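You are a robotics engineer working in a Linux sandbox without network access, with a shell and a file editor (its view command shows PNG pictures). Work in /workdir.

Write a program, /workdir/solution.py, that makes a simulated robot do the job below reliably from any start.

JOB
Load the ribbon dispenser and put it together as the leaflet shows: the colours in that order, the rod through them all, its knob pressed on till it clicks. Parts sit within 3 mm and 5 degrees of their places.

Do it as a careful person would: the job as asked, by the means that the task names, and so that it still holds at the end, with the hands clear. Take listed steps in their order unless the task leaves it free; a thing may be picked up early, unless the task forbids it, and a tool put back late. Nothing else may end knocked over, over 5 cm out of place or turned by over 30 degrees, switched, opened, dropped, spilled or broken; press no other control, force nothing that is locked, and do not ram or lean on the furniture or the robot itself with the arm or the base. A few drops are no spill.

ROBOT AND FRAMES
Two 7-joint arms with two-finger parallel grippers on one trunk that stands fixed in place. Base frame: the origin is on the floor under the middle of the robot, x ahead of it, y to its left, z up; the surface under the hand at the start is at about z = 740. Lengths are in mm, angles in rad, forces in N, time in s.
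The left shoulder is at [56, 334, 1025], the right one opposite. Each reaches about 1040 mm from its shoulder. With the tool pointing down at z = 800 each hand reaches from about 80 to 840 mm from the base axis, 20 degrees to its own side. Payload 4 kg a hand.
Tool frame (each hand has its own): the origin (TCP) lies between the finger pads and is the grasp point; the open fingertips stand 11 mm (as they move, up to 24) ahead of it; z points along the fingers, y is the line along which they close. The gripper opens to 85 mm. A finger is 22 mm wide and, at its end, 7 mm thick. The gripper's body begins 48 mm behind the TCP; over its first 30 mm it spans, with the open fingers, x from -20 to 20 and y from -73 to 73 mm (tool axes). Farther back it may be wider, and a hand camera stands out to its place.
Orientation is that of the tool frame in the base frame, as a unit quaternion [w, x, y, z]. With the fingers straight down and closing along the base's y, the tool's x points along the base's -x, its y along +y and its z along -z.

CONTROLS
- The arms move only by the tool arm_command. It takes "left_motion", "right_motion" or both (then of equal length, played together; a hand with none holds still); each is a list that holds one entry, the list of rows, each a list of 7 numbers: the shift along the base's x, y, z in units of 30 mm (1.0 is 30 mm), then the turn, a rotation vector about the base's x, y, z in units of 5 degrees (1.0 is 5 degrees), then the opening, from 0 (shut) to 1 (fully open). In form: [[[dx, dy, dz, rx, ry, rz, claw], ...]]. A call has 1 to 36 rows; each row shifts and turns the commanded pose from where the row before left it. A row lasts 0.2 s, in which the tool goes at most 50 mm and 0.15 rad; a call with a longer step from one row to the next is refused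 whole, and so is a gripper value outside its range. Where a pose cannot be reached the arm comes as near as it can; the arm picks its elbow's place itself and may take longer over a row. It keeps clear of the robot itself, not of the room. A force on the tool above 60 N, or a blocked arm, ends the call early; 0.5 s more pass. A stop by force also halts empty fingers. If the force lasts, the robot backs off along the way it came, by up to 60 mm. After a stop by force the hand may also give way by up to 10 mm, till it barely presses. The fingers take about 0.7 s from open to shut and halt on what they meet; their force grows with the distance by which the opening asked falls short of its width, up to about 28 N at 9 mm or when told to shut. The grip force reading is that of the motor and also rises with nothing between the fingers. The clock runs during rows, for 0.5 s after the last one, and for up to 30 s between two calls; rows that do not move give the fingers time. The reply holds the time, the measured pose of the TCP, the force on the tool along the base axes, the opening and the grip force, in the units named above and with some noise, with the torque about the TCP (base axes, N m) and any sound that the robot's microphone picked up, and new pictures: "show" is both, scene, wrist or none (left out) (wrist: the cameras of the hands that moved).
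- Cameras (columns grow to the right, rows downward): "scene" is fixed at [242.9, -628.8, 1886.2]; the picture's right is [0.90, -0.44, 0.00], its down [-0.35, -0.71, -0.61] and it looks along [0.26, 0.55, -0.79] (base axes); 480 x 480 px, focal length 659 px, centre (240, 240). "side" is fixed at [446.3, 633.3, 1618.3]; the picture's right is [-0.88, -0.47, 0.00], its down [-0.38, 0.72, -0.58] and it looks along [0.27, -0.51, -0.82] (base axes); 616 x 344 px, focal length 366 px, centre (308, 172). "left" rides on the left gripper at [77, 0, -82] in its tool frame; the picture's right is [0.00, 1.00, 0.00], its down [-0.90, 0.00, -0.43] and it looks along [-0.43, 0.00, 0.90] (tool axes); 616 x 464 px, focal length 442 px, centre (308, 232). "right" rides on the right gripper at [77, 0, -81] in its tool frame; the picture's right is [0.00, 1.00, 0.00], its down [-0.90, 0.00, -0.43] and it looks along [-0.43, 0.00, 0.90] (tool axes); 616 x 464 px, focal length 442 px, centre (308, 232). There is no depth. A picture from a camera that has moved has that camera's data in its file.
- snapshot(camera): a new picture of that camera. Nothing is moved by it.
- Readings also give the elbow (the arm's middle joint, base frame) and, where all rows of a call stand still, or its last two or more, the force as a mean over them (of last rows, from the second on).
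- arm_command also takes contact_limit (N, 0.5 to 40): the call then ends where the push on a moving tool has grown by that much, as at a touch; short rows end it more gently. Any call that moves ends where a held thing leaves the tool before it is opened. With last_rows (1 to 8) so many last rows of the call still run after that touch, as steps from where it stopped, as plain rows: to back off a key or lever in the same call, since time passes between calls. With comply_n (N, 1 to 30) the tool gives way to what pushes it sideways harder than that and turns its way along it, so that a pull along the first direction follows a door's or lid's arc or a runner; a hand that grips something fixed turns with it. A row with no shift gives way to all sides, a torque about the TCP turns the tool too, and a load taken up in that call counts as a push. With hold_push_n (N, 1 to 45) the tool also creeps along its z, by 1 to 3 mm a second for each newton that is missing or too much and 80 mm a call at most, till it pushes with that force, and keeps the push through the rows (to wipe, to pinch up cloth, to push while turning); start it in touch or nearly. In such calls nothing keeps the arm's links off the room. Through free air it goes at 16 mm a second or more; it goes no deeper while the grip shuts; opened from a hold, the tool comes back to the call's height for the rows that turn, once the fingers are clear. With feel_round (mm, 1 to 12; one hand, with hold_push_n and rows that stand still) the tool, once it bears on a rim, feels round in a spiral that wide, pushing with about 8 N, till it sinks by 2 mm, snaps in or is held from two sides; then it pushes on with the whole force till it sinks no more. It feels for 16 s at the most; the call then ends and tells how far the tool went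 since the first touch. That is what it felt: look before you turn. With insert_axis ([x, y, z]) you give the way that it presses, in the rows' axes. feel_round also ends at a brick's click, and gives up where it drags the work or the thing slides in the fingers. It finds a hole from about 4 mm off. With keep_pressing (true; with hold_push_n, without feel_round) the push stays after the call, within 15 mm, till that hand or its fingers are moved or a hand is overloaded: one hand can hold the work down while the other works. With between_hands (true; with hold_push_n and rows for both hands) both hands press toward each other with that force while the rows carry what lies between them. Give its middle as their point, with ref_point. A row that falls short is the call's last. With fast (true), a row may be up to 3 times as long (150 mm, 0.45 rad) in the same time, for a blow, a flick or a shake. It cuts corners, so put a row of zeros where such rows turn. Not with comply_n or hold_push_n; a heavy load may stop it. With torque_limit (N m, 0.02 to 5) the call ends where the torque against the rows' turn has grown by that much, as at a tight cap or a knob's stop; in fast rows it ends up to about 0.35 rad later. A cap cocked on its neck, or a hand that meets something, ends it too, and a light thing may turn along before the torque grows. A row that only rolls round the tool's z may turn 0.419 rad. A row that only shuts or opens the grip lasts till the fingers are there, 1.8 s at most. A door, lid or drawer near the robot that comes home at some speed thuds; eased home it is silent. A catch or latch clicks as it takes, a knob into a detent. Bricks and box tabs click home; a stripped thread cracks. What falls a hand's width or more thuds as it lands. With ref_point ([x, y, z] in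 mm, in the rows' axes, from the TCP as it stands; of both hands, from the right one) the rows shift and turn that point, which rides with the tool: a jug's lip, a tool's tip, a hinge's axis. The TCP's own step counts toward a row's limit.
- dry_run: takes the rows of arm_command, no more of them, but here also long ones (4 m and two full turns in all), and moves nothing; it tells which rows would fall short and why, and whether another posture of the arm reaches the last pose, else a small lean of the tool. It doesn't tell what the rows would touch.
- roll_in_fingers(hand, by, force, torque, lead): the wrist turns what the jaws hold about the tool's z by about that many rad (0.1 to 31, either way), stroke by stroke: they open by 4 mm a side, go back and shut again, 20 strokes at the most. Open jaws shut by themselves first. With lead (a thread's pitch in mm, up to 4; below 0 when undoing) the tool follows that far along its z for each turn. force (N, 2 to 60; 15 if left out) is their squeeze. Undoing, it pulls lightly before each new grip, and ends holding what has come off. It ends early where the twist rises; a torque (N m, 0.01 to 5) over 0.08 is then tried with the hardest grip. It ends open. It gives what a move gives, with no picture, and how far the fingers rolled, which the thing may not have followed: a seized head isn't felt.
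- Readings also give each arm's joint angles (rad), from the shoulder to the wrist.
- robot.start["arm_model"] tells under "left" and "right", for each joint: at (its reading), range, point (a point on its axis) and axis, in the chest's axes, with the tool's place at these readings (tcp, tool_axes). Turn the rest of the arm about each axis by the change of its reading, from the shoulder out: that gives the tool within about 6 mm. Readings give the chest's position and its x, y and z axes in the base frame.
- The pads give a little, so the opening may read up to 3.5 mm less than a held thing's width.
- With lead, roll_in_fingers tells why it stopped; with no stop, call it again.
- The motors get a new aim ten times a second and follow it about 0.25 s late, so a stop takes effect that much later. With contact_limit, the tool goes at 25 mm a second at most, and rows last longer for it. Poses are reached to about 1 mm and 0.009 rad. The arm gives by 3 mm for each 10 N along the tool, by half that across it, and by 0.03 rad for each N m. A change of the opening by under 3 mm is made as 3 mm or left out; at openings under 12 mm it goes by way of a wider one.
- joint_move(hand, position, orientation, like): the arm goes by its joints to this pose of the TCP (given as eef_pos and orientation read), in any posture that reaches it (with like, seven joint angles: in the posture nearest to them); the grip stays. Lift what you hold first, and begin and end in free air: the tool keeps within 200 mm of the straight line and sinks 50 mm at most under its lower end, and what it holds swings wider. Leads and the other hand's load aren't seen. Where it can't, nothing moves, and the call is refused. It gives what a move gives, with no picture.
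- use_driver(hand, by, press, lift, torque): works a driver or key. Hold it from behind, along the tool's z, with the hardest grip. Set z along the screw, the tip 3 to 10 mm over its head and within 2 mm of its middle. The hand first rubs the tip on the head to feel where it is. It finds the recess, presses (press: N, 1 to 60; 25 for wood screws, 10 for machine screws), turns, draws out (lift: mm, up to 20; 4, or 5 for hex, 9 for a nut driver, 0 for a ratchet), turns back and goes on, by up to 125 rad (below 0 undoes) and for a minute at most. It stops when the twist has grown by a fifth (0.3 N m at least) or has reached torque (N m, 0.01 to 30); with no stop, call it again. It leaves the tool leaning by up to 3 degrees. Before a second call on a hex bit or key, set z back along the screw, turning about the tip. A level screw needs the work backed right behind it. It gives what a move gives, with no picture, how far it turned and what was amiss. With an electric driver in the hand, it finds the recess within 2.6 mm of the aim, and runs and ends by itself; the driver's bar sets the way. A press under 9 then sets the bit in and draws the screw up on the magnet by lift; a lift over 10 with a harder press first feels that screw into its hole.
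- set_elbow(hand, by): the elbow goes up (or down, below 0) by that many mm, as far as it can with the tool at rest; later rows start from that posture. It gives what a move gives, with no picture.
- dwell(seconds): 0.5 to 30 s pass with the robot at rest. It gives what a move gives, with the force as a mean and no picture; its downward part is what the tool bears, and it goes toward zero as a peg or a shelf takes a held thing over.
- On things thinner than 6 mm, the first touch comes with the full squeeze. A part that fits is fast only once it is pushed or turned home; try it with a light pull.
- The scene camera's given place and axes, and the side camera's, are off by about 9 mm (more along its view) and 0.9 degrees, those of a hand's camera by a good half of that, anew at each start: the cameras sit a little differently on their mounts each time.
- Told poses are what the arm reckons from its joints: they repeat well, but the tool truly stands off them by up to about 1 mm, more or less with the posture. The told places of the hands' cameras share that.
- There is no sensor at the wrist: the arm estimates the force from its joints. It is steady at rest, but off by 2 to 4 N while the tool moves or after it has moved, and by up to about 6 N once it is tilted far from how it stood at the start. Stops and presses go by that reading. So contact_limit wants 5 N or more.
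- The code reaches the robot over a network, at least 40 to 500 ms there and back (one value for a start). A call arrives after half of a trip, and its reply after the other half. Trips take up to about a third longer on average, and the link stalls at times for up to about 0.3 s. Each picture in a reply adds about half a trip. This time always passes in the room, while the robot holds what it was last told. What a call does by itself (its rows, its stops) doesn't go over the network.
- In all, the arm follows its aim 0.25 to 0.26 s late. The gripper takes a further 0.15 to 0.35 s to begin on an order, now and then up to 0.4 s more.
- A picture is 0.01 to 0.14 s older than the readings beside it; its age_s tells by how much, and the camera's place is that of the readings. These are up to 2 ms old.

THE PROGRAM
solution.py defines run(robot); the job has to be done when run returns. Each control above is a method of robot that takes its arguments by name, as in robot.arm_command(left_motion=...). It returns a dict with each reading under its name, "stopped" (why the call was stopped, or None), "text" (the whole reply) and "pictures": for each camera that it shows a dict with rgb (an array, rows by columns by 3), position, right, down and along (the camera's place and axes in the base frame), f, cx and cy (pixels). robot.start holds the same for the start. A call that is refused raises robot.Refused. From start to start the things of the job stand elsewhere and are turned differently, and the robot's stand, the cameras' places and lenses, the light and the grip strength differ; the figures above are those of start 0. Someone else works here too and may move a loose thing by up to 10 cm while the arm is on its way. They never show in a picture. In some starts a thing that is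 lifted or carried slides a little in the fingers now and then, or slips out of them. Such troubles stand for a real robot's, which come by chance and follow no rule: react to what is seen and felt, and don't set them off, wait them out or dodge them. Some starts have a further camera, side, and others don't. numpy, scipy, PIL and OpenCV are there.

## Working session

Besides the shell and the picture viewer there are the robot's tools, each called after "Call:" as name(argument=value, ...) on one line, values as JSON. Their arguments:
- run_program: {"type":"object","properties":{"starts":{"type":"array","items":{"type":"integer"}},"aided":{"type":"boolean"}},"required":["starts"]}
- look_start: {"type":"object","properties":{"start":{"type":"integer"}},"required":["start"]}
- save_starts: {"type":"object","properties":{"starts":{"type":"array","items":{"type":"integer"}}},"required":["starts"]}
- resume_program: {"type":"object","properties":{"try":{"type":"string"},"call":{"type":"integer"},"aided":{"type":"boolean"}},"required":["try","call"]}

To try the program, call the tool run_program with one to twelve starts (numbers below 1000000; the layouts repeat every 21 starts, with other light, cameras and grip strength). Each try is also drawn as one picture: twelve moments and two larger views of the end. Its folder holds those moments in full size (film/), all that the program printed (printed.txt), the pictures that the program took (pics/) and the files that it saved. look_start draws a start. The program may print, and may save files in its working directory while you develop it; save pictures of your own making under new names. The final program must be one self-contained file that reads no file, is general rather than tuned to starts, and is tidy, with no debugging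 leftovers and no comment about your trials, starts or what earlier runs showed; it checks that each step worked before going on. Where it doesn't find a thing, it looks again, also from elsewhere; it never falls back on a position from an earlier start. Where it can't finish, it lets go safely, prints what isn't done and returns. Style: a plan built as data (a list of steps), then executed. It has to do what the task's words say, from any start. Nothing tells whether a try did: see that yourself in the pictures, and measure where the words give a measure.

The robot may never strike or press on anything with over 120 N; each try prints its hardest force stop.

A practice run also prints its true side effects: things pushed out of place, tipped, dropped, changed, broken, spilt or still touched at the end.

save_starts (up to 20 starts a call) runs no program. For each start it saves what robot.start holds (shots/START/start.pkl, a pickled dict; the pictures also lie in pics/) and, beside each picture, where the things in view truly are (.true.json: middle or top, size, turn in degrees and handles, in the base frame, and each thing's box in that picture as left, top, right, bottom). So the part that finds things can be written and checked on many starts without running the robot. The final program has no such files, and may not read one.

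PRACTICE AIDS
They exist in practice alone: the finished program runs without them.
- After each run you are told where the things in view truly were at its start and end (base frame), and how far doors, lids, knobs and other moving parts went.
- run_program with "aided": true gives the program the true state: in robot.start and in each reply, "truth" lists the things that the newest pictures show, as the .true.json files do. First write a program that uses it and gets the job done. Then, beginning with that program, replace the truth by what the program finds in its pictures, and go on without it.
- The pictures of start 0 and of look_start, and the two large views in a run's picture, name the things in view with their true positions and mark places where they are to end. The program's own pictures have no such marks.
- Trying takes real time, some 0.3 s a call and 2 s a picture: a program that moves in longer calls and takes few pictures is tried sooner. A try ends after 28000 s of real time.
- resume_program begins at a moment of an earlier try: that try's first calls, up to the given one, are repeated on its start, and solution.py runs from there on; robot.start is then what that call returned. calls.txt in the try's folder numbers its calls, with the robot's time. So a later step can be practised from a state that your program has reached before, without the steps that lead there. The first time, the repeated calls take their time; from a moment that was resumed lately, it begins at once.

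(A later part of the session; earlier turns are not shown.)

```bash
cd /workdir && ls && wc -l src/*.py && cat build.py && cat devhook.py && cat x.py
```

```text
C
L
build.py
dev.py
devhook.py
devtools.py
ed.py
leaf.py
montage.py
old
pics
runs
score.py
shots
solution.py
src
src_023
src_024
src_027
src_030
start0
stats.py
sv.py
t1.py
t2.py
t3.py
t4.py
t5.py
t6.py
t_col.py
t_find.py
t_grips.py
tab.py
v
x.py
x1.py
x_leaf.py
   83 src/a_geom.py
  272 src/b_shape.py
  267 src/c_vision.py
  179 src/d_hand.py
  102 src/e_parts.py
  567 src/f_job.py
   52 src/g_plan.py
 1522 total
"""build.py [final] | [dev] [resume RUN STEP] [stop STEP]"""
import sys,glob,pickle,zlib,base64
a=sys.argv[1:]
s=''.join(open(f).read() for f in sorted(glob.glob('/workdir/src/*.py')))
if 'final' not in a:
    s+=open('/workdir/devhook.py').read()
    if 'resume' in a:
        run,step=a[a.index('resume')+1:][:2]
        st=[v for k,v in pickle.load(open('/workdir/runs/%s/dev.pkl'%run,'rb'))['states'].items() if step in k][0]
        if 'as' in a: st=(a[a.index('as')+1],*st[1:])
        s+='RESUME=%r\n'%base64.b64encode(zlib.compress(pickle.dumps(st))).decode(); print('resume',run,'call',st[1],st[0])
    if 'stop' in a: s+='STOP=%r\n'%a[a.index('stop')+1]
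    if 'extra' in a: s+=open('/workdir/'+a[a.index('extra')+1]).read()
compile(s,'solution.py','exec'); open('/workdir/solution.py','w').write(s); print(len(s.split('\n')),'lines')


# ================= development hook (not part of the final program)
import time as _t, pickle as _p, traceback as _tb, zlib as _z, base64 as _b
np.set_printoptions(suppress=True,linewidth=220,precision=2)
_NAMES={}; _LOG=[]; _N=dict(calls=0,pics=0,clock=0); _PICS=[]
def log(*a): _LOG.append(' '.join(str(x) for x in a))
class _Rec:
    def __init__(s,r): s.r=r; s.start=r.start; s.Refused=r.Refused
    def __getattr__(s,n):
        f=getattr(s.r,n)
        def call(**k):
            r=f(**k); _N['calls']+=1
            if n=='snapshot':
                _N['pics']+=1
                if r.get('truth'): _N['truth']=r['truth']
                return r
            _N['clock']=r.get('clock',0)
            extra=[l for l in r['text'].split('\n') if not l.startswith(('left','right','chest','clock')) and l.strip() and not l.startswith('stops so')]
            for h in ('left','right'):
                if h+'_motion' in k or k.get('hand')==h:
                    rows=np.array(k[h+'_motion'][0]) if h+'_motion' in k else np.zeros((0,7))
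                    log('    c%d t%.0f %s n%d d%s r%s'%(_N['calls'],_N['clock'],h[0],len(rows),(rows[:,:3].sum(0)*30).round(1),(rows[:,3:6].sum(0)*5).round(1)),'@',r[h+'_eef_pos'],'F',r[h+'_wrist_force'],'T',r[h+'_torque'],'o',r[h+'_opening'],'J',np.round(r[h+'_joint angles'],1)[[0,1,2,4,6]].tolist(),{a:b for a,b in k.items() if not a.endswith('motion') and a not in ('show','like','orientation','position','hand')} or '',[e[:150] for e in extra] or '')
            return r
        return call
_fit_best=fit_best
def fit_best(views,body,guesses,freedom,screens=(),needed=0.6,doubt=0):
    old=body.pose; ok=_fit_best(views,body,guesses,freedom,screens,needed,doubt); body.name=getattr(body,'name',None) or _NAMES.get(id(body.shape),'?')
    d=inv(old)@body.pose if old is not None and body.pose is not None else SAME
    log('  fit p%d'%_N['pics'],getattr(body,'name','?'),'OK' if ok else 'FAIL','m%.2f n%d'%(body.match,body.seen),show(body.pose) if body.pose is not None else None,'moved',show(d))
    for v in views:
        if body.pose is not None: v.drawn=[b for b in getattr(v,'drawn',[]) if b[0] is not body]+[(body,body.pose,[Body(s.shape,s.pose) for s in screens])]
    return ok
_view=Hand.view; _last=[]
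def _flush(keep=0):
    for n,v,rec in _last[:max(0,len(_last)-keep)]:
        im=v.raw[...,::-1].copy()
        for b,pose,scr in getattr(v,'drawn',[]):
            t=Trace(v,Body(b.shape,pose),[Body(b.shape,pose),*scr,*v.fingers],3)
            if len(t.points):
                gap,w,_=t.pull(v,pose,0.8)
                for p,g,ww in zip(t.start.round().astype(int),gap,w): im[p[1],p[0]]=(255,255,0) if abs(g)<1.2 and ww>0 else (255,0,255)
        cv2.imwrite('f%03d.jpg'%n,im,[cv2.IMWRITE_JPEG_QUALITY,95])
        _PICS.append((n,rec,v.opening,v.mount,[(getattr(b,'name','?'),pose) for b,pose,_ in getattr(v,'drawn',[])]))
    del _last[:max(0,len(_last)-keep)]
_View=View
class View(_View):
    def __init__(s,picture,*a): _View.__init__(s,picture,*a); s.opening,s.mount=a; s.raw=np.asarray(picture['rgb']); s.rec={k:x for k,x in picture.items() if k!='rgb'}
def _v(self):
    _flush(1); v=_view(self); log('  view p%d'%_N['pics'],self.name[0],'bias',self.bias,'off aim',np.r_[(v.tool-self.aim)[:3,3],rotation(v.tool@inv(self.aim))]); _last.append((_N['pics'],v,v.rec)); return v
Hand.view=_v
def _state(job):
    parts={n:{k:v for k,v in p.__dict__.items() if k in ('pose','pivot','home')}|dict(on=p.on and p.on.name) for n,p in job.parts.items()}
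    hands=[({k:v for k,v in h.__dict__.items() if k in ('aim','claw','bias','mount','hold','width','makeshift')},h.load and h.load.name) for h in job.hands]
    return dict(parts=parts,hands=hands,lost=job.lost and job.lost.name,job={k:v for k,v in job.__dict__.items() if isinstance(v,(np.ndarray,float,int))})
def _restore(job,st):
    allp=job.parts
    for n,d in st['parts'].items(): allp[n].__dict__.update(d); allp[n].on=allp.get(d['on'])
    for h,(d,l) in zip(job.hands,st['hands']): h.__dict__.update(d); h.load=allp[l] if l else None
    job.__dict__.update(st['job']); job.lost=allp.get(st.get('lost'))
_make_plan=make_plan; _STATES={}; RESUME=None; STOP=None
def make_plan(job):
    plan=_make_plan(job); _NAMES.update({id(p.shape):p.name for p in job.parts.values()})
    if RESUME:
        name,calls,st=_p.loads(_z.decompress(_b.b64decode(RESUME))); _restore(job,st); _N['calls']=calls
        plan=plan[[name.split('#')[0] in s[0] for s in plan].index(True):]
        if '#' in name: _N['recover']=True
    if STOP: plan=plan[:[STOP in s[0] for s in plan].index(True)+1]
    def wrap(name,f):
        def g(*a):
            log('== %s (call %d, t%.0f)'%(name,_N['calls'],_N['clock'])); _STATES.setdefault(name,(name,_N['calls'],_state(job))); _N['step']=name
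            if _N.pop('recover',0): raise Trouble('resumed')
            try: return f(*a)
            except Trouble as e:
                log('!! TROUBLE',e); print('[p%d c%d]'%(_N['pics'],_N['calls']),end=' '); raise
        return g
    return [(s[0],wrap(s[0],s[1]),*s[2:]) for s in plan]
_mo=Job.make_out
def _mo2(job,part,views,pose,shifts,needed):
    ok=_mo(job,part,views,pose,shifts,needed); b=Body(part.shape,part.pose if ok else pose); fit(views,b,slack(0.01,0.01),job.screens(part,b.pose))
    log('  out p%d'%_N['pics'],part.name,'OK' if ok else 'FAIL','m%.2f n%d'%(b.match,b.seen),'mid',place(b.pose,b.shape.middle).round(),'z-row',b.pose[2,:3],'yaw %.0f'%heading(b.pose))
    for v in views:
        if ok: v.drawn=[x for x in getattr(v,'drawn',[]) if x[0] is not part]+[(part,part.pose,[])]
    return ok
Job.make_out=_mo2
_recover=Job.recover
def _rc(job,let_go):
    name='%s#%d'%(_N['step'],_N['calls']); log('== recover',name); _STATES.setdefault(name,(name,_N['calls'],_state(job)))
    try: _recover(job,let_go)
    except Trouble as e: log('!! TROUBLE',e); print('[rec p%d c%d]'%(_N['pics'],_N['calls']),end=' '); raise
Job.recover=_rc
_run=run
def run(robot):
    t=_t.time()
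    try: _run(_Rec(robot))
    except Exception as e: log(_tb.format_exc()); print('EXC',repr(e)[:200])
    finally:
        _flush(); open('log.txt','w').write('\n'.join(_LOG)); _p.dump(dict(states=_STATES,pics=_PICS),open('dev.pkl','wb'))
        print('calls %d pics %d clock %.0f real %.0f'%(_N['calls'],_N['pics'],_N['clock'],_t.time()-t))
def show(pose): return np.r_[pose[:3,3],rotation(pose)]

# forced drops for practice: DROPS={start-independent list}
DROPS=[]
_carry=Job.carry
def _c(job,hand,goal,height):
    part=hand.load
    for d in DROPS:
        if d[0] in part.name:
            d[2]-=1
            if d[2]>=0: continue
            DROPS.remove(d); share=d[1]
            back,pose=inv(hand.hold),part.pose
            poses=[hand.aim,*hand.path(hand.aim,raised(pose,height)@back,15)]; n=len(poses)
            poses+=hand.path(poses[-1],raised(goal,height)@back,30)
            k=int(n*(1+share)) if share<0 else n+int(share*(len(poses)-n-1))
            rows=[np.r_[(b-a)[:3,3]/30,rotation(b@inv(a))/5,0 if i<k-2 else min(1,(hand.width+12)/85)].tolist() for i,(a,b) in enumerate(pairwise(poses[:k+2]))]
            hand.reply=hand.robot.arm_command(**{hand.name+'_motion':[rows[:36]]},show='none'); hand.aim=hand.tool; part.pose=hand.tool@hand.hold
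            log('FORCED DROP',part.name,share); hand.claw=0
            raise Trouble('was dropped on purpose at %.2f'%share,hand.forget_load())
    return _carry(job,hand,goal,height)
Job.carry=_c
import random as _r
_run2=run
def run(robot):
    g=_r.Random(int(np.sum(np.asarray(robot.start['pictures']['scene']['rgb'],np.int64)))+1)
    for n in ['guide','guide','panel',g.choice(['frame',g.choice(list(HUES)),'rod','knob','lid'])]:
        DROPS.append([n,round(g.uniform(-0.6,1),2),g.choice((0,1)) if n=='knob' else 0])
    print('DROPS',DROPS)
    _run2(robot)
```

```bash
cd /workdir && cat src/a_geom.py src/b_shape.py
```

```text
"""Load the ribbon dispenser and put it together as its leaflet shows.

Every part is found by fitting its edges to the hand cameras' pictures.  The job is a
list of steps (see make_plan); each one is done, checked by eye and, if need be, repeated.
Lengths are in mm, angles in degrees unless said otherwise, poses are 4 x 4 matrices.
"""
from contextlib import suppress
from dataclasses import dataclass, field
from functools import cache, cached_property, partial
from itertools import pairwise, permutations, product, starmap

import cv2
import numpy as np
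from scipy.optimize import linear_sum_assignment
from scipy.spatial.transform import Rotation

# ---------------------------------------------------------------- poses

X, Y, Z = np.eye(3)
SAME = np.eye(4)
SIDES = (1, -1)
TABLE = 740.0


def shift(*offset):
    pose = np.eye(4)
    pose[:3, 3] = np.ravel(offset)
    return pose


def nudge(six):
    """The pose of a shift (mm) and a rotation vector (rad)."""
    pose = shift(six[:3])
    pose[:3, :3] = Rotation.from_rotvec(six[3:]).as_matrix()
    return pose


def turn(axis, degrees):
    return nudge(np.r_[0, 0, 0, np.radians(degrees) * axis])


def flat(x, y, z, yaw=0):
    return shift(x, y, z) @ turn(Z, yaw)


def inv(pose):
    return np.linalg.inv(pose)


def about(pivot, motion):
    """A motion that is given in the pivot's axes."""
    return pivot @ motion @ inv(pivot)


def place(pose, points):
    return np.asarray(points, float) @ pose[:3, :3].T + pose[:3, 3]


def unit(vectors):
    return vectors / np.maximum(np.linalg.norm(vectors, axis=-1, keepdims=True), 1e-9)


def heading(pose):
    """How far the pose's y axis is turned about the vertical."""
    return np.degrees(np.arctan2(-pose[0, 1], pose[1, 1]))


def rotation(pose):
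    return np.degrees(Rotation.from_matrix(pose[:3, :3]).as_rotvec())


def distance(pose, other):
    return np.linalg.norm(pose[:3, 3] - other[:3, 3])


def steps(half_range, step):
    return np.arange(-(half_range // step), half_range // step + 1) * step


def grid(half_range, step, rise=0):
    return np.array(list(product(steps(half_range, step), steps(half_range, step), steps(rise, step))), float)


# ---------------------------------------------------------------- shapes
# A part's x points to the dispenser's back, its y to the left, its z up.

class Shape:
    """The edges that a camera sees of a thing, and the convex solids that hide what is behind."""

    def __init__(self, spacing=2.5):
        self.spacing = spacing
        self.edges = []     # points, their directions, their lighter sides (zero if not known)
        self.tubes = []     # points on the axis, the axis, the radii there, the taper
        self.solids = []    # outward normals and their distances
        self.corners = []   # of the solids that are blocks
        self.paint = []     # points that show its colour

    def shares(self, length):
        count = max(2, round(length / self.spacing))
        return (np.arange(count)[:, None] + 0.5) / count

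    @staticmethod
    def spokes(axis, count):
        angles = (np.arange(count)[:, None] + 0.5) * 2 * np.pi / count
        return np.cos(angles) * X + np.sin(angles) * np.cross(axis, X)

    def line(self, *corners, lighter=0):
        for a, b in pairwise(np.array(corners, float)):
            points = a + self.shares(np.linalg.norm(b - a)) * (b - a)
            self.edges.append((points, 0 * points + unit(b - a), 0 * points + lighter))

    def rectangle(self, centre, half_x, half_y, inward=0):
        for side, (across, along) in product(SIDES, permutations((half_x * X, half_y * Y))):
            self.line(centre + side * across - along, centre + side * across + along, lighter=-inward * side * unit(across))

    def ring(self, centre, axis, radius, outward=0, lighter=0):
        spokes = self.spokes(axis, max(12, round(2 * np.pi * radius / self.spacing)))
        self.edges.append((centre + radius * spokes, np.cross(axis, spokes), outward * spokes + lighter))

    def block(self, a, b):
        self.solids.append((np.vstack([np.eye(3), -np.eye(3)]), np.r_[np.maximum(a, b), -np.minimum(a, b)]))
        self.corners += product(*zip(a, b))

    def drum(self, a, b, radius):
        axis = unit(np.subtract(b, a))
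        spokes = self.spokes(axis, 24)
        self.solids.append((np.vstack([spokes, axis, -axis]), np.r_[spokes @ a + 0.99 * radius, axis @ b, -axis @ a]))

    def lathe(self, axis, profile, origin=(0, 0, 0), rims=True):
        """A turned solid, given by pairs of a distance along the axis and a radius."""
        for (a, from_radius), (b, to_radius) in pairwise(profile):
            if b > a:
                self.drum(origin + a * axis, origin + b * axis, min(from_radius, to_radius))
            if b > a + 3:
                shares, growth = self.shares(b - a), to_radius - from_radius
                self.tubes.append((origin + (a + shares * (b - a)) * axis, axis, from_radius + shares * growth, growth / (b - a)))
        for at, radius in profile * rims:
            self.ring(origin + at * axis, axis, radius)

    def include(self, other, at):
        self.edges += [(points + at, *rest) for points, *rest in other.edges]
        self.tubes += [(centres + at, *rest) for centres, *rest in other.tubes]
        self.solids += [(normals, limits + normals @ at) for normals, limits in other.solids]

    @cached_property
    def points(self):
        return self.outline(1000 * unit(X + Z))[0]

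    @cached_property
    def middle(self):
        return self.points.mean(0)

    @cached_property
    def ends(self):
        return np.outer([self.points[:, 1].min(), self.points[:, 1].max()], Y)

    def outline(self, eye):
        """Edge points, their directions and their lighter sides, as seen from the eye."""
        pieces = list(self.edges)
        for centres, axis, radii, taper in self.tubes:
            to_eye = eye - centres[0]
            along = to_eye @ axis
            to_eye -= along * axis
            sine = (radii[0, 0] + taper * along) / np.linalg.norm(to_eye)
            for side in SIDES * int(abs(sine) < 1):
                spoke = sine * unit(to_eye) + side * np.sqrt(1 - sine ** 2) * np.cross(axis, unit(to_eye))
                pieces.append((centres + radii * spoke, 0 * centres + axis + taper * spoke, 0 * centres))
        return [np.vstack(column) for column in zip(*pieces)]

    def cover(self, points, eye):
        """The share of the way from each point to the eye at which it leaves the solids; zero if it meets none."""
        shares = np.zeros(len(points))
        for normals, limits in self.solids:
            rate = (eye - points) @ normals.T + 1e-9
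            crossing = (limits - 0.2 - points @ normals.T) / rate
            enters = np.where(rate < 0, crossing, 0).max(1, initial=0)
            leaves = np.where(rate > 0, crossing, 1).min(1, initial=1)
            shares = np.maximum(shares, leaves * (enters < leaves))
        return shares


def fingertip(opening):
    """How far the fingertips stand ahead of the TCP."""
    return np.interp(opening, [0, 9, 25, 38, 51, 68, 85], [25, 24.7, 23.5, 22, 19.9, 16.3, 11.7])


@cache
def finger_solids(opening):
    shape, inner, tip = Shape(), opening / 2, fingertip(opening)
    for side in SIDES:
        for width, near, far, short in ((11.5, -0.5, 7, 1), (13.5, 6, 14.5, 9), (19.5, 6, 46, 32)):
            shape.block((-width, side * (inner + near), -60), (width, side * (inner + far), tip - short))
    return shape


@cache
def hand_points(opening):
    """Points all over the underside of the fingers, the gripper's body and its camera."""
    inner, tip = opening / 2, fingertip(opening)
    finger = ((0, 0, 12), (8, 0, 12), (16, 9, 14), (22, 36, 15), (32, 45, 20))
    points = [(share * width, side * (inner + out), tip - back)
              for (out, back, width), side, share in product(finger, SIDES, steps(1, 0.5))]
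    slabs = (((20, 70), 0, -54), ((42, 42), 0, -78), ((24, 24), 77, -66))
    return np.vstack([points, *[grid(1, 0.25) * (*size, 0) + (x, 0, z) for size, x, z in slabs]])


@cache
def open_finger_edges():
    shape = Shape(1.2)
    for side in SIDES:
        pad, seam, back = side * 42.45, side * 43.8, side * 48.9
        shape.line((11.8, seam, 7), (11.8, seam, -23), lighter=side * Y)
        shape.line((11.8, back, -3), (11.8, back, -23), lighter=-side * Y)
        for z in (8, -25.6):
            shape.line((11.8, seam, z), (11.8, back, z), lighter=Z)
        shape.line((6, pad, 11.7), (-6, pad, 11.7), lighter=Z)
        shape.line((-10.2, pad, 6), (-10.2, pad, -14), lighter=-X)
    return shape


HALF_DEPTH, HALF_LENGTH, INSIDE = 46, 114, 102      # the frame's outer sizes and its walls' inner faces
FLOOR, AXLE, WALL_TOP, PEG_TOP = 11, 40, 77, 84     # heights in the frame
GROOVE, PEG, PITCH = 37, 108, 34                    # middles of the grooves and the pegs; from pocket to pocket
PLATE_END, GUIDE_HEIGHT, PANEL_HEIGHT = 106.5, 35.7, 65.3
REEL_RADIUS, ROD_LENGTH = 28.7, 241
STANDS = [shift(x, y, 37.3) for x in (-75.3, 17) for y in (-65, 0, 65)]     # the reels' places on their rack


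def frame_shape():
    shape, near, far = Shape(), GROOVE - 2.5, GROOVE + 2.5
    shape.block((-HALF_DEPTH, -HALF_LENGTH, 0), (HALF_DEPTH, HALF_LENGTH, FLOOR))
    for end in SIDES:
        inner, peg, outer, face = end * INSIDE, end * PEG, end * HALF_LENGTH, end * HALF_DEPTH
        shape.line((face, -INSIDE, FLOOR), (face, INSIDE, FLOOR))
        shape.line((face, -HALF_LENGTH, 0), (face, HALF_LENGTH, 0))
        shape.block((-near, inner, 0), (near, outer, WALL_TOP))
        shape.block((-HALF_DEPTH, peg, 0), (HALF_DEPTH, outer, WALL_TOP))
        shape.line((-near, inner, WALL_TOP), (near, inner, WALL_TOP))
        shape.lathe(Z, [(WALL_TOP, 2.9), (PEG_TOP - 2, 2.9)], (0, peg, 0), rims=False)
        shape.ring((0, peg, WALL_TOP), Z, 2.9, outward=1)
        for z in (0, WALL_TOP):
            shape.line((-HALF_DEPTH, outer, z), (HALF_DEPTH, outer, z))
        for y in (inner, outer):
            shape.ring((0, y, AXLE), Y, 5.15, outward=1)
        for side in SIDES:
            x, a, b = side * HALF_DEPTH, side * near, side * far
            shape.block((b, inner, 0), (x, outer, WALL_TOP))
            shape.line((x, outer, 0), (x, outer, WALL_TOP), (x, inner, WALL_TOP), (x, inner, FLOOR))
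            shape.line((x, inner, WALL_TOP), (b, inner, WALL_TOP))
            shape.line((a, peg, WALL_TOP), (a, inner, WALL_TOP), (a, inner, FLOOR), lighter=-side * X)
            shape.line((b, peg, WALL_TOP), (b, inner, WALL_TOP), (b, inner, FLOOR), lighter=side * X)
            shape.line((a, peg, WALL_TOP), (b, peg, WALL_TOP), lighter=end * Y)
    for y in steps(INSIDE, PITCH):
        shape.block((-26.7, max(y - 7, -INSIDE), 0), (26.7, min(y + 7, INSIDE), 28.5))
        for side in SIDES:
            if abs(y + 7 * side) < INSIDE:
                shape.line((-25, y + 7 * side, 28.5), (25, y + 7 * side, 28.5), lighter=-side * Y)
            if abs(y) < INSIDE:
                shape.line((26.7 * side, y - 5, 28.5), (26.7 * side, y + 5, 28.5))
    return shape


def reel_shape():
    shape = Shape()
    shape.lathe(Y, [(-7.5, 27.5), (7.5, 27.5)], rims=False)
    for side in SIDES:
        inner, outer = 7.5 * side * Y, 9.15 * side * Y
        shape.drum(inner, outer, REEL_RADIUS)
        shape.ring(outer, Y, REEL_RADIUS)
        for radius in (27.5, REEL_RADIUS):
            shape.ring(inner, Y, radius, lighter=side * Y)
        for radius, outward in ((23.7, 1), (12.8, -1), (7.5, 1)):
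            shape.ring(outer, Y, radius, outward)
    for radius, y in ((18, -9.3), (27.6, -4), (27.6, 0), (27.6, 4), (18, 9.3)):
        shape.paint += list(radius * shape.spokes(Y, 40) + y * Y)
    return shape


def rod_shape():
    """Its origin is the shoulder of the head."""
    shape = Shape(2)
    shape.lathe(Y, [(-20, 9), (-18, 11), (-2, 11)])
    shape.lathe(Y, [(-2, 11), (0, 9), (0, 4.6), (ROD_LENGTH - 6, 4.6), (ROD_LENGTH, 1.4)], rims=False)
    shape.ring(ROD_LENGTH * Y, Y, 1.4)
    for radius, y in ((11.1, -10), (4.7, 40), (4.7, 90), (4.7, 140), (4.7, 190)):
        shape.paint += list(radius * shape.spokes(Y, 16) + y * Y)
    return shape


def knob_shape():
    """Its origin is the mouth of the hole."""
    shape = Shape(1.5)
    shape.lathe(Y, [(0, 10.6), (18, 10.6), (20, 8.8)])
    shape.ring(0 * Y, Y, 4.6, outward=1)
    for radius, y in ((6, -0.1), (10.7, 6), (10.7, 13), (5, 20.1)):
        shape.paint += list(radius * shape.spokes(Y, 24) + y * Y)
    return shape


def plate_shape(height, notch=0):
    shape, low = Shape(), height - notch
    shape.block((-2, -PLATE_END, 0), (2, PLATE_END, low))
    cuts = [PITCH * (k - 2.5) + side * 9 for k in range(6 if notch else 0) for side in (-1, 1)]
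    corners = []
    for a, b in np.reshape([-PLATE_END, *cuts, PLATE_END], (-1, 2)):
        shape.block((-2, a, 0), (2, b, height))
        corners += [(a, low), (a, height), (b, height), (b, low)]
        for y in (a, b):
            shape.line((-2, y, height), (2, y, height))
    corners = [(-PLATE_END, 0), *corners[1:-1], (PLATE_END, 0), (-PLATE_END, 0)]
    for side in SIDES:
        shape.line(*[(2 * side, y, z) for y, z in corners])
        shape.line((-2, side * PLATE_END, 0), (2, side * PLATE_END, 0))
        shape.paint += [(2.1 * side, y, z) for y, z in product(steps(100, 10), (0.3 * low, 0.7 * low))]
    return shape


def lid_shape():
    """The sheet is clear and its rim looks like the frame's, so the handle gets the most points."""
    shape = Shape(3)
    shape.rectangle((0, 0, 2.8), HALF_DEPTH, 114.4, inward=1)
    for end in SIDES:
        shape.ring((0, end * PEG, 2.8), Z, 3.4, outward=1)
    shape.spacing = 1
    shape.lathe(Z, [(3, 7.8), (19, 7.8)])
    shape.lathe(Z, [(19, 11), (25.5, 11)])
    shape.paint += list(6 * shape.spokes(Z, 24) + 25.6 * Z)
    return shape


def slab_shape(half_depth, half_length):
    shape = Shape(4)
    shape.block((-half_depth, -half_length, 0), (half_depth, half_length, 7.3))
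    for z in (0, 7.3):
        shape.rectangle((0, 0, z), half_depth, half_length)
    return shape


def board_shape():
    """With the holders of the rod and the guide, and the room under the lid."""
    shape = slab_shape(130, 140)
    shape.block((33, -113, 0), (122, 113, 19.5))
    for side in SIDES:
        shape.block((-66, 62 * side, 0), (-43, 74 * side, 24))
        shape.block((-13, 45 * side, 0), (3, 59 * side, 17))
    return shape


def rack_shape():
    shape = slab_shape(125, 109.6)
    for stand, side in product(STANDS, SIDES):
        shape.rectangle((stand[0, 3] + 21.1 * side, stand[1, 3], 13), 2.75, 12)
    return shape
```

```bash
cd /workdir && cat src/c_vision.py src/d_hand.py
```

```text
# ---------------------------------------------------------------- seeing

def slack(mm, degrees):
    """How far a pose may be off, along and about three axes."""
    return np.r_[np.broadcast_to(mm, 3), np.radians(np.broadcast_to(degrees, 3))]


MOUNT = shift(77, 0, -81.3) @ turn(Y, -25.5) @ turn(Z, 90)
MOUNT_SLACK = slack((5, 5, 10), 0.7)
RESTING, HELD, LOOSE = slack((4, 4, 0.3), (0.04, 0.04, 3)), slack((4, 4, 0.1), (0.03, 0.03, 3)), slack(4, 2)
SIGHTED, ON_AXLE = slack(4, (0.5, 0.5, 3)), slack((0.5, 4, 0.2), 0.1)
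IN_GROOVES = slack((0.2, 1.5, 4), (2, 0.2, 0.1))


@dataclass(eq=False)
class Body:
    """A shape at a pose.  It slides in its pivot's xy plane and turns about the pivot's z axis."""
    shape: Shape
    pose: np.ndarray = None
    pivot: np.ndarray = field(default_factory=SAME.copy)
    seen: int = 0           # edge points that the last fit expected in view
    match: float = 0.0      # the share of them that it found

    def cover(self, points, eye):
        back = inv(self.pose)
        return self.shape.cover(place(back, points), place(back, eye))

    def level_pivot(self):
        self.pivot = inv(self.pose) @ shift(self.pose[:3, 3])

    def turn_step(self, step):
        """The turn about its pivot that moves its farthest edge by the step."""
        points = place(inv(self.pivot), self.shape.points)
        return np.degrees(step / np.linalg.norm(points[:, :2], axis=1).max())


def sample(image, pixels):
    pixels = np.asarray(pixels, np.float32)
    return cv2.remap(image, pixels[..., 0], pixels[..., 1], cv2.INTER_LINEAR, borderMode=cv2.BORDER_REPLICATE)


class View:
    """A hand camera's picture with the pose that it was taken from."""

    def __init__(self, picture, opening, mount):
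        told = shift(picture["position"])
        axes = np.array([picture["right"], picture["down"], picture["along"]]).T
        told[:3, :3] = Rotation.from_matrix(axes).as_matrix()
        self.tool = told @ inv(MOUNT)
        self.camera = self.tool @ mount
        self.fingers = [Body(finger_solids(round(float(opening))), self.tool)]
        self.f = picture["f"]
        self.centre = np.array([picture["cx"], picture["cy"]]) - 0.5
        self.image = cv2.GaussianBlur(np.asarray(picture["rgb"], np.float32), (0, 0), 0.7)
        self.size = np.array(self.image.shape[1::-1])

    def pixels(self, points):
        local = place(inv(self.camera), points)
        return local[..., :2] / np.maximum(local[..., 2:], 1) * self.f + self.centre

    def tints(self, colours):
        """Hue, saturation and value of rows of colours, with the picture's light greys taken as white."""
        pixels = self.image[::4, ::4].reshape(-1, 3)
        darkest = pixels.min(1)
        white = pixels[darkest >= np.percentile(darkest, 92)].mean(0)
        return np.moveaxis(cv2.cvtColor(np.float32(colours / white), cv2.COLOR_RGB2HSV), 2, 0)

    def shows(self, points, bodies):
        """Which points lie in the picture with none of the bodies in front of them."""
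        pixels = self.pixels(points)
        clear = np.all((pixels > 3) & (pixels < self.size - 4), axis=1)
        for body in bodies:
            clear[clear] = body.cover(points[clear], self.camera[:3, 3]) == 0
        return clear

    def edges(self, pose, points, tangents, lighter):
        """Where edge points fall, the way across them and whether it leads to their lighter side."""
        start, ahead, aside = (self.pixels(place(pose, points + 0.1 * step)) for step in (0, tangents, lighter))
        across = unit(ahead - start)[:, ::-1] * [1, -1]
        return start, across, np.sum(unit(aside - start) * across, 1)

    @cached_property
    def edge_maps(self):
        """How near each pixel is to an edge: 16 maps by the way it gets lighter, 8 by its direction alone.

        What chance would give, and the picture's rim, count as nothing.
        """
        gx, gy = (cv2.Sobel(self.image, cv2.CV_32F, k, 1 - k, scale=1 / 8) for k in (1, 0))
        maps = np.zeros((24, *gx.shape[:2]), np.float32)
        disc = cv2.getStructuringElement(cv2.MORPH_ELLIPSE, (7, 7))
        for k, angle in enumerate(np.arange(8) * np.pi / 8):
            across, along = gx * np.cos(angle) + gy * np.sin(angle), gy * np.cos(angle) - gx * np.sin(angle)
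            size = np.clip((np.linalg.norm(across, axis=2) - 1.5 * np.linalg.norm(along, axis=2) - 2) / 14, 0, 1)
            for at, side in ((k, across.sum(2) > 0), (k + 8, across.sum(2) <= 0)):
                maps[at] = cv2.GaussianBlur(cv2.dilate(np.float32(size * side), disc), (0, 0), 1.8)
            maps[k + 16] = np.maximum(maps[k], maps[k + 8])
        for layer in maps:
            layer -= 0.15 + 0.5 * cv2.blur(layer, (41, 41))
        maps[:, [0, -1], :] = maps[:, :, [0, -1]] = 0
        return maps

    def colour_map(self, has_colour):
        """Where the picture has a colour, but for its rim and the fingers."""
        found = cv2.blur(np.float32(has_colour(*self.tints(cv2.blur(self.image, (3, 3))))), (5, 5))
        for corners in np.reshape(self.fingers[0].shape.corners, (-1, 8, 3)):
            cv2.fillConvexPoly(found, cv2.convexHull(np.int32(self.pixels(place(self.tool, corners)))), 0)
        found[[0, -1], :] = found[:, [0, -1]] = 0
        return found


def glance(view, maps, layers, points, shifts):
    """The mean of the maps' layers where the points fall, for each shift of them."""
    local = np.float32(place(inv(view.camera), points)) + np.float32(shifts @ view.camera[:3, :3])[:, None]
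    scale = view.f / np.maximum(local[..., 2], 1)
    u, v = (np.clip(local[..., k] * scale + np.float32(view.centre[k] + 0.5), 0, view.size[k] - 1) for k in (0, 1))
    return maps[layers, v.astype(int), u.astype(int)].sum(1) / max(len(points), 1)


def likeness(view, shape, pose, shifts, screens=None):
    """How well the picture's edges agree with the shape at each shift of the pose."""
    eye = place(inv(pose), view.camera[:3, 3])
    outline = [column[::1 + len(column) // 500] for column in shape.outline(eye)]
    shown = shape.cover(outline[0], eye) == 0
    if screens is not None:
        shown &= view.shows(place(pose, outline[0]), [*screens, *view.fingers])
    outline = [column[shown] for column in outline]
    _, across, side = view.edges(pose, *outline)
    layers = np.round(np.arctan2(across[:, 1], across[:, 0]) * 8 / np.pi).astype(int)
    layers = np.where(abs(side) > 0.3, (layers + 8 * (side < 0)) % 16, 16 + layers % 8)
    return glance(view, view.edge_maps, layers, place(pose, outline[0]), shifts)


def with_colour(views, has_colour):
    """A measure of likeness that also asks for a colour on the shape's paint."""
    maps = {view: view.colour_map(has_colour)[None] for view in views}

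    def measure(view, shape, pose, shifts):
        paint = place(pose, shape.paint)
        shares = glance(view, maps[view], 0, paint[view.shows(paint, [Body(shape, pose)])], shifts)
        scores, enough = shares / 2 - 1, shares > 0.35
        if enough.any():
            scores[enough] += 1 + likeness(view, shape, pose, shifts[enough])
        return scores
    return measure


def search(views, shape, poses, shifts, keep=1, apart=12, measure=likeness):
    """The likeliest of the poses, each tried at each of the shifts."""
    scores = np.array([sum(measure(view, shape, pose, shifts) for view in views) for pose in poses])
    spots = np.float32([pose[:3, 3] for pose in poses])[:, None] + np.float32(shifts)
    found = []
    while len(found) < keep and scores.max() > -0.5:
        at = np.unravel_index(scores.argmax(), scores.shape)
        found.append(shift(shifts[at[1]]) @ poses[at[0]])
        scores[np.linalg.norm(spots - spots[at], axis=2) < apart] = -1
    return found


class Trace:
    """A body's visible edge points in one view, each with the picture's edges across it."""

    def __init__(self, view, body, screens, reach):
        outline = body.shape.outline(place(inv(body.pose), view.camera[:3, 3]))
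        shown = view.shows(place(body.pose, outline[0]), screens)
        self.points = outline[0][shown]
        if not shown.any():
            return
        self.start, self.across, side = view.edges(body.pose, *[column[shown] for column in outline])
        ticks, along = steps(reach + 2, 1), self.across[:, None, ::-1] * [1, -1]
        line = self.start[:, None] + ticks[:, None] * self.across[:, None]
        profile = sum(sample(view.image, line + k * along) for k in (-1.3, 0, 1.3)) / 3
        slope = (profile[:, 2:] - profile[:, :-2]) / 2
        size = np.linalg.norm(slope, axis=2)
        size[np.sign(slope.sum(2)) * side[:, None] < -0.3] = 0
        before, here, after = size[:, :-2], size[:, 1:-1], size[:, 2:]
        peak = (here > before) & (here >= after) & (here > 3.5)
        self.at = ticks[2:-2] + np.where(peak, (after - before) / np.maximum(4 * here - 2 * before - 2 * after, 1e-6), 0)
        self.strength = np.where(peak, np.sqrt(np.minimum(here, 40) / 40), 0)

    def pull(self, view, pose, width):
        """Each point's distance from its likeliest edge, its weight and the distance's gradient."""
        local = place(inv(view.camera) @ pose, self.points)
        pixels = local[:, :2] / local[:, 2:] * view.f + view.centre
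        gaps = np.sum((pixels - self.start) * self.across, 1)[:, None] - self.at
        best = np.argmax(self.strength / (1 + (gaps / width) ** 2), 1)[:, None]
        gap = np.take_along_axis(gaps, best, 1)[:, 0]
        weight = np.take_along_axis(self.strength, best, 1)[:, 0] / (1 + (gap / width) ** 2) ** 2
        gradient = np.c_[self.across, -np.sum(self.across * local[:, :2], 1) / local[:, 2]] * view.f / local[:, 2:]
        return gap, weight, gradient


def fit(views, body, freedom, screens=()):
    """Move a body, within the slack that freedom gives it, till its edges lie on those in the pictures."""
    pivot, back = body.pose @ body.pivot, inv(body.pivot)
    state, stiffness = np.zeros(6), 1 / freedom ** 2
    for reach, width in ((7, 4.2), (7, 2.5), (4, 1.4), (3, 0.8)):
        traces = [Trace(view, body, [body, *screens, *view.fingers], reach) for view in views]
        for _ in range(5):
            normal, pull, seen, found = np.diag(stiffness), stiffness * state, 0, 0
            for view, trace in zip(views, traces):
                if len(trace.points):
                    gap, weight, gradient = trace.pull(view, body.pose, width)
                    own = gradient @ (inv(view.camera) @ body.pose @ body.pivot)[:3, :3]
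                    rows = np.c_[own, np.cross(place(back, trace.points), own)]
                    weighted = rows.T * weight / width ** 2
                    normal, pull = normal + weighted @ rows, pull + weighted @ gap
                    seen, found = seen + len(gap), found + np.sum((abs(gap) < 1.2) & (weight > 0))
            state -= np.linalg.solve(normal, pull)
            body.pose = pivot @ nudge(state) @ back
    body.seen, body.match = seen, found / max(seen, 30)


def fit_best(views, body, guesses, freedom, screens=(), needed=0.6, doubt=0):
    """Fit a body from each guess, with some doubt for each mm from the first.  It takes the best pose, if good enough."""
    trials = [Body(body.shape, pose, body.pivot) for pose in guesses]
    for trial in trials:
        fit(views, trial, freedom, screens)
    middle = body.shape.middle
    best = max(trials, key=lambda trial: trial.match - doubt * np.linalg.norm(place(trial.pose - guesses[0], middle)))
    body.seen, body.match = best.seen, best.match
    if best.match >= needed:
        body.pose = best.pose
    return best.match >= needed


def track(views, body, freedom, screens=(), span=10, swing=6, rise=0, ways=(SAME,), needed=0.6):
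    """Refit a body that may have slid by the span, turned by the swing or in one of the ways, and left its plane by the rise."""
    view, pivot = views[0], body.pose @ body.pivot
    step = 3.5 * distance(pivot, view.camera) / view.f
    poses = [about(pivot, turn(Z, angle)) @ body.pose @ way for angle, way in product(steps(swing, body.turn_step(step)), ways)]
    shifts = grid(span, step, rise) @ pivot[:3, :3].T
    guesses = search(views, body.shape, poses, shifts, min(len(ways) + 1, 8), 4 * step, partial(likeness, screens=screens))
    return fit_best(views, body, [body.pose, *guesses], freedom, screens, needed, 0.1 / max(span, 10))


def tumbles(shape, pose, play):
    """The pose turned, propped up at one end and rolled over; the play gives a limit and a step for each."""
    middle = shift(shape.middle)
    level = flat(*(pose @ middle)[:3, 3], heading(pose))
    return [about(level, turn(Z, yaw) @ turn(X, pitch)) @ pose @ about(middle, turn(Y, roll))
            for yaw, pitch, roll in product(*starmap(steps, play))]


def find_mount(views):
    """How a camera sits on its hand, going by the open fingers in the mean of its pictures; None if unsure."""
    view = views[0]
    view.image, view.fingers = np.mean([each.image for each in views], axis=0), []
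    fingers = Body(open_finger_edges(), view.tool, MOUNT)
    shifts = grid(13, 0.8, 13) * [1, 1, 2] @ view.camera[:3, :3].T
    if fit_best([view], fingers, search([view], fingers.shape, [view.tool], shifts, 4, 5), MOUNT_SLACK, needed=0.8):
        return inv(fingers.pose) @ view.camera
    return None


def colour_of(view, body, screens=()):
    """Hue, saturation and value of a body's paint; not numbers if too little of it shows."""
    points = place(body.pose, np.reshape(body.shape.paint, (-1, 3)))
    points = points[view.shows(points, [body, *screens, *view.fingers])]
    if len(points) < 10:
        return np.full(3, np.nan)
    return view.tints(np.median(sample(view.image, view.pixels(points)[None]), axis=1, keepdims=True)).ravel()


def hue_gap(hue, other):
    return abs((hue - other + 180) % 360 - 180)


# ---------------------------------------------------------------- the hands

UPRIGHT = np.diag([1.0, -1, -1, 1])         # fingers straight down, camera on the far side
PADS = shift(0, 0, 12) @ turn(X, 90)        # what is held can slide and turn only in this plane
UPPER_ARM, FOREARM, WRIST, REACH = 420.8, 314.4, 310, 720
CLEAR = TABLE + 130                         # an empty hand at this height passes over the work
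HOVER = 70                                  # how far above a grip the hand stops to look


class Trouble(Exception):
    """A step did not go as meant.  If it names a part, that part has to be looked for again."""

    def __init__(self, what, part=None):
        super().__init__(f"the {part.name} {what}" if part else what)
        self.part = part


def aim(point, yaw=0, lean=0, depth=0, aside=0):
    """The tool's pose with the point at (aside, 0, depth) in its own axes; a lean raises the camera."""
    return shift(point) @ turn(Z, yaw) @ turn(Y, -lean) @ UPRIGHT @ shift(-aside, 0, -depth)


def raised(pose, height):
    return shift(0, 0, max(0, height - pose[2, 3])) @ pose


def backed(pose, way):
    """The tool's pose, drawn upward by the way without leaving the plane between its pads."""
    return shift(way * unit(Z - pose[:3, 1] * pose[2, 1])) @ pose


class Hand:
    def __init__(self, robot, name):
        self.robot, self.name, self.reply = robot, name, robot.start
        self.side = 1 if name == "left" else -1
        self.shoulder = np.add(robot.start["chest position"], (60, 330 * self.side, 0))
        self.rest = aim((430, 350 * self.side, 1020))
        self.aim, self.claw = self.rest, 85     # the pose and the opening last asked for
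        self.bias = np.zeros(3)                 # from the arm's own reading to the place told for its camera
        self.mount = MOUNT                      # the camera's pose in the tool's axes
        self.load = self.hold = None            # the part in the fingers, and its pose in the tool's axes
        self.width = 0                          # of that part between the pads
        self.makeshift = False                  # whether the grip is only good for laying it out

    def read(self, what):
        return np.asarray(self.reply[f"{self.name}_{what}"], float)

    @property
    def tool(self):
        pose = shift(self.read("eef_pos") + self.bias)
        pose[:3, :3] = Rotation.from_quat(np.roll(self.read("orientation"), -1)).as_matrix()
        return pose

    def to_wrist(self, pose):
        return place(pose, -WRIST * Z) - self.shoulder

    def reaches(self, pose):
        wrist = self.to_wrist(pose)
        inward = -unit(wrist * [1, 1, 0]) @ pose[:3, 2]
        return 265 < np.linalg.norm(wrist) < REACH and abs(heading(pose @ UPRIGHT)) < 155 and inward < 0.6

    def comes_down_to(self, pose):
        """Whether the hand can get to the pose from above, its camera well off the table."""
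        return pose[2, 0] > -0.66 and pose[2, 2] < -0.5 and self.reaches(pose) and self.reaches(backed(pose, HOVER))

    def is_wound_up(self):
        """Whether the arm has drifted into a posture that leaves its rolling joints little room."""
        return np.any(abs(self.read("joint angles")[::2]) > (1.7, 1.2, 2.2, 2.9))

    def unwind(self):
        """Go to the rest pose, elbow up and the wrist's roll in the middle of its range."""
        self.move(raised(self.aim, CLEAR + 100), pressing=True)
        x, y, z = wrist = self.to_wrist(self.rest)
        span, bearing = np.linalg.norm(wrist), np.arctan2(y, x)
        elbow = np.pi - np.arccos((UPPER_ARM ** 2 + FOREARM ** 2 - span ** 2) / (2 * UPPER_ARM * FOREARM))
        lift = np.arccos(z / span) - np.arccos((UPPER_ARM ** 2 + span ** 2 - FOREARM ** 2) / (2 * UPPER_ARM * span))
        like = np.array([-self.side * bearing, lift, 0, elbow, 0, np.pi - lift - elbow, self.side * bearing])
        quaternion = np.roll(Rotation.from_matrix(self.rest[:3, :3]).as_quat(), 1)
        self.reply = self.robot.joint_move(hand=self.name, position=self.rest[:3, 3].tolist(),
                                           orientation=quaternion.tolist(), like=like.tolist())
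        self.aim = self.rest

    def path(self, start, goal, pace):
        """Poses on the straight way, which never rolls the wrist through its stop or leaves the arm's reach."""
        first, last = (heading(pose @ UPRIGHT) for pose in (start, goal))
        upright = turn(Z, -first) @ shift(-start[:3, 3]) @ start
        tilt = rotation(turn(Z, -last) @ goal @ inv(upright))
        count = int(max(distance(start, goal) / pace, (np.linalg.norm(tilt) + abs(last - first)) / (pace / 6))) + 1
        reach = max(REACH + 10, *(np.linalg.norm(self.to_wrist(pose)) for pose in (start, goal)))
        for share in np.arange(1, count) / count:
            spot = (1 - share) * start[:3, 3] + share * goal[:3, 3]
            pose = flat(*spot, first + share * (last - first)) @ turn(tilt, share) @ upright
            wrist = self.to_wrist(pose)
            yield shift(unit(wrist * [1, 1, 0]) * min(0, reach - np.linalg.norm(wrist))) @ pose
        yield goal

    def move(self, *goals, opening=None, pace=42, pause=0, pressing=False, **options):
        """Go through the goals, the pace being mm a row.  Tells whether a touch ended the way early."""
        self.claw = self.claw if opening is None else opening
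        poses = [self.aim]
        for goal in goals:
            poses += self.path(poses[-1], goal, pace)
        rows = [np.r_[(b - a)[:3, 3] / 30, rotation(b @ inv(a)) / 5, self.claw / 85].tolist()
                for a, b in pairwise(poses + poses[-1:] * pause)]
        for first in range(0, len(rows), 36):
            motion = {f"{self.name}_motion": [rows[first:first + 36]]}
            self.reply = self.robot.arm_command(**motion, show="none", **options)
            if self.reply["stopped"]:
                break
        stopped = self.reply["stopped"]
        self.aim = self.tool if stopped else poses[-1] if pressing else self.within_play(poses[-1])
        if self.load:
            self.load.pose = self.tool @ self.hold
            if self.read("opening") < self.width - 3:
                raise Trouble("slipped out of the fingers", self.forget_load())
        if not (options or pressing) and distance(self.tool, poses[-1]) > 8:
            raise Trouble(f"the {self.name} arm was held up: {stopped or 'out of reach'}")
        return bool(stopped)

    def within_play(self, pose):
        """The pose, brought as near to the measured one as the arm follows its aim."""
        tool = self.tool
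        return (shift(tool[:3, 3] + np.clip((pose - tool)[:3, 3], -0.8, 0.8))
                @ turn(np.clip(rotation(pose @ inv(tool)), -0.33, 0.33), 1) @ shift(-tool[:3, 3]) @ tool)

    def travel(self, goal, **options):
        """Go up, across, and down to the goal."""
        if not self.load and self.is_wound_up():
            self.unwind()
        height = CLEAR + 60 * bool(self.load)
        self.move(raised(self.aim, height), raised(goal, height), goal, **options)

    def grip(self, opening):
        self.move(opening=opening, pause=1, pressing=True)

    def take(self, part, grip):
        """Shut the fingers on a part, which squares it between the pads, and make sure that they have it."""
        self.width = part.width(grip)
        self.grip(0)
        if abs(self.read("opening") - self.width) > 2.5:
            self.grip(self.width + part.margin)
            raise Trouble("is not between the fingers", part)
        off = inv(self.tool @ PADS) @ part.pose @ grip @ PADS
        part.pose = self.tool @ about(PADS, flat(*off[:2, 3], 0, heading(off))) @ inv(grip)
        self.load = part
        self.note_hold()

    def note_hold(self):
        self.hold = inv(self.tool) @ self.load.pose
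        self.load.pivot = inv(self.hold) @ PADS

    def forget_load(self):
        part, self.load = self.load, None
        part.level_pivot()
        return part

    def release(self):
        self.grip(self.width + self.forget_load().margin)

    def view(self):
        picture = self.robot.snapshot(camera=self.name)["pictures"][self.name]
        view = View(picture, self.read("opening"), self.mount)
        change = (view.tool - self.tool)[:3, 3]
        self.bias, self.aim = self.bias + change, shift(change) @ self.aim
        return view

    def look_at(self, point, span, lean=25):
        """A view of the point from the span away, with the lean changed as far as the reach calls for."""
        aside, _, depth = place(MOUNT, (0, -0.08 * span, span))
        poses = [raised(aim(point, 0, lean + more, depth, aside), CLEAR) for more in sorted(steps(44, 4), key=abs)]
        if not any(map(self.reaches, poses)):
            raise Trouble(f"the {self.name} camera cannot get there")
        self.travel(next(filter(self.reaches, poses)), opening=85)
        return self.view()

    def look_twice(self, point, leans=(44, -8)):
        return [self.look_at(point, 285, lean) for lean in leans]
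```

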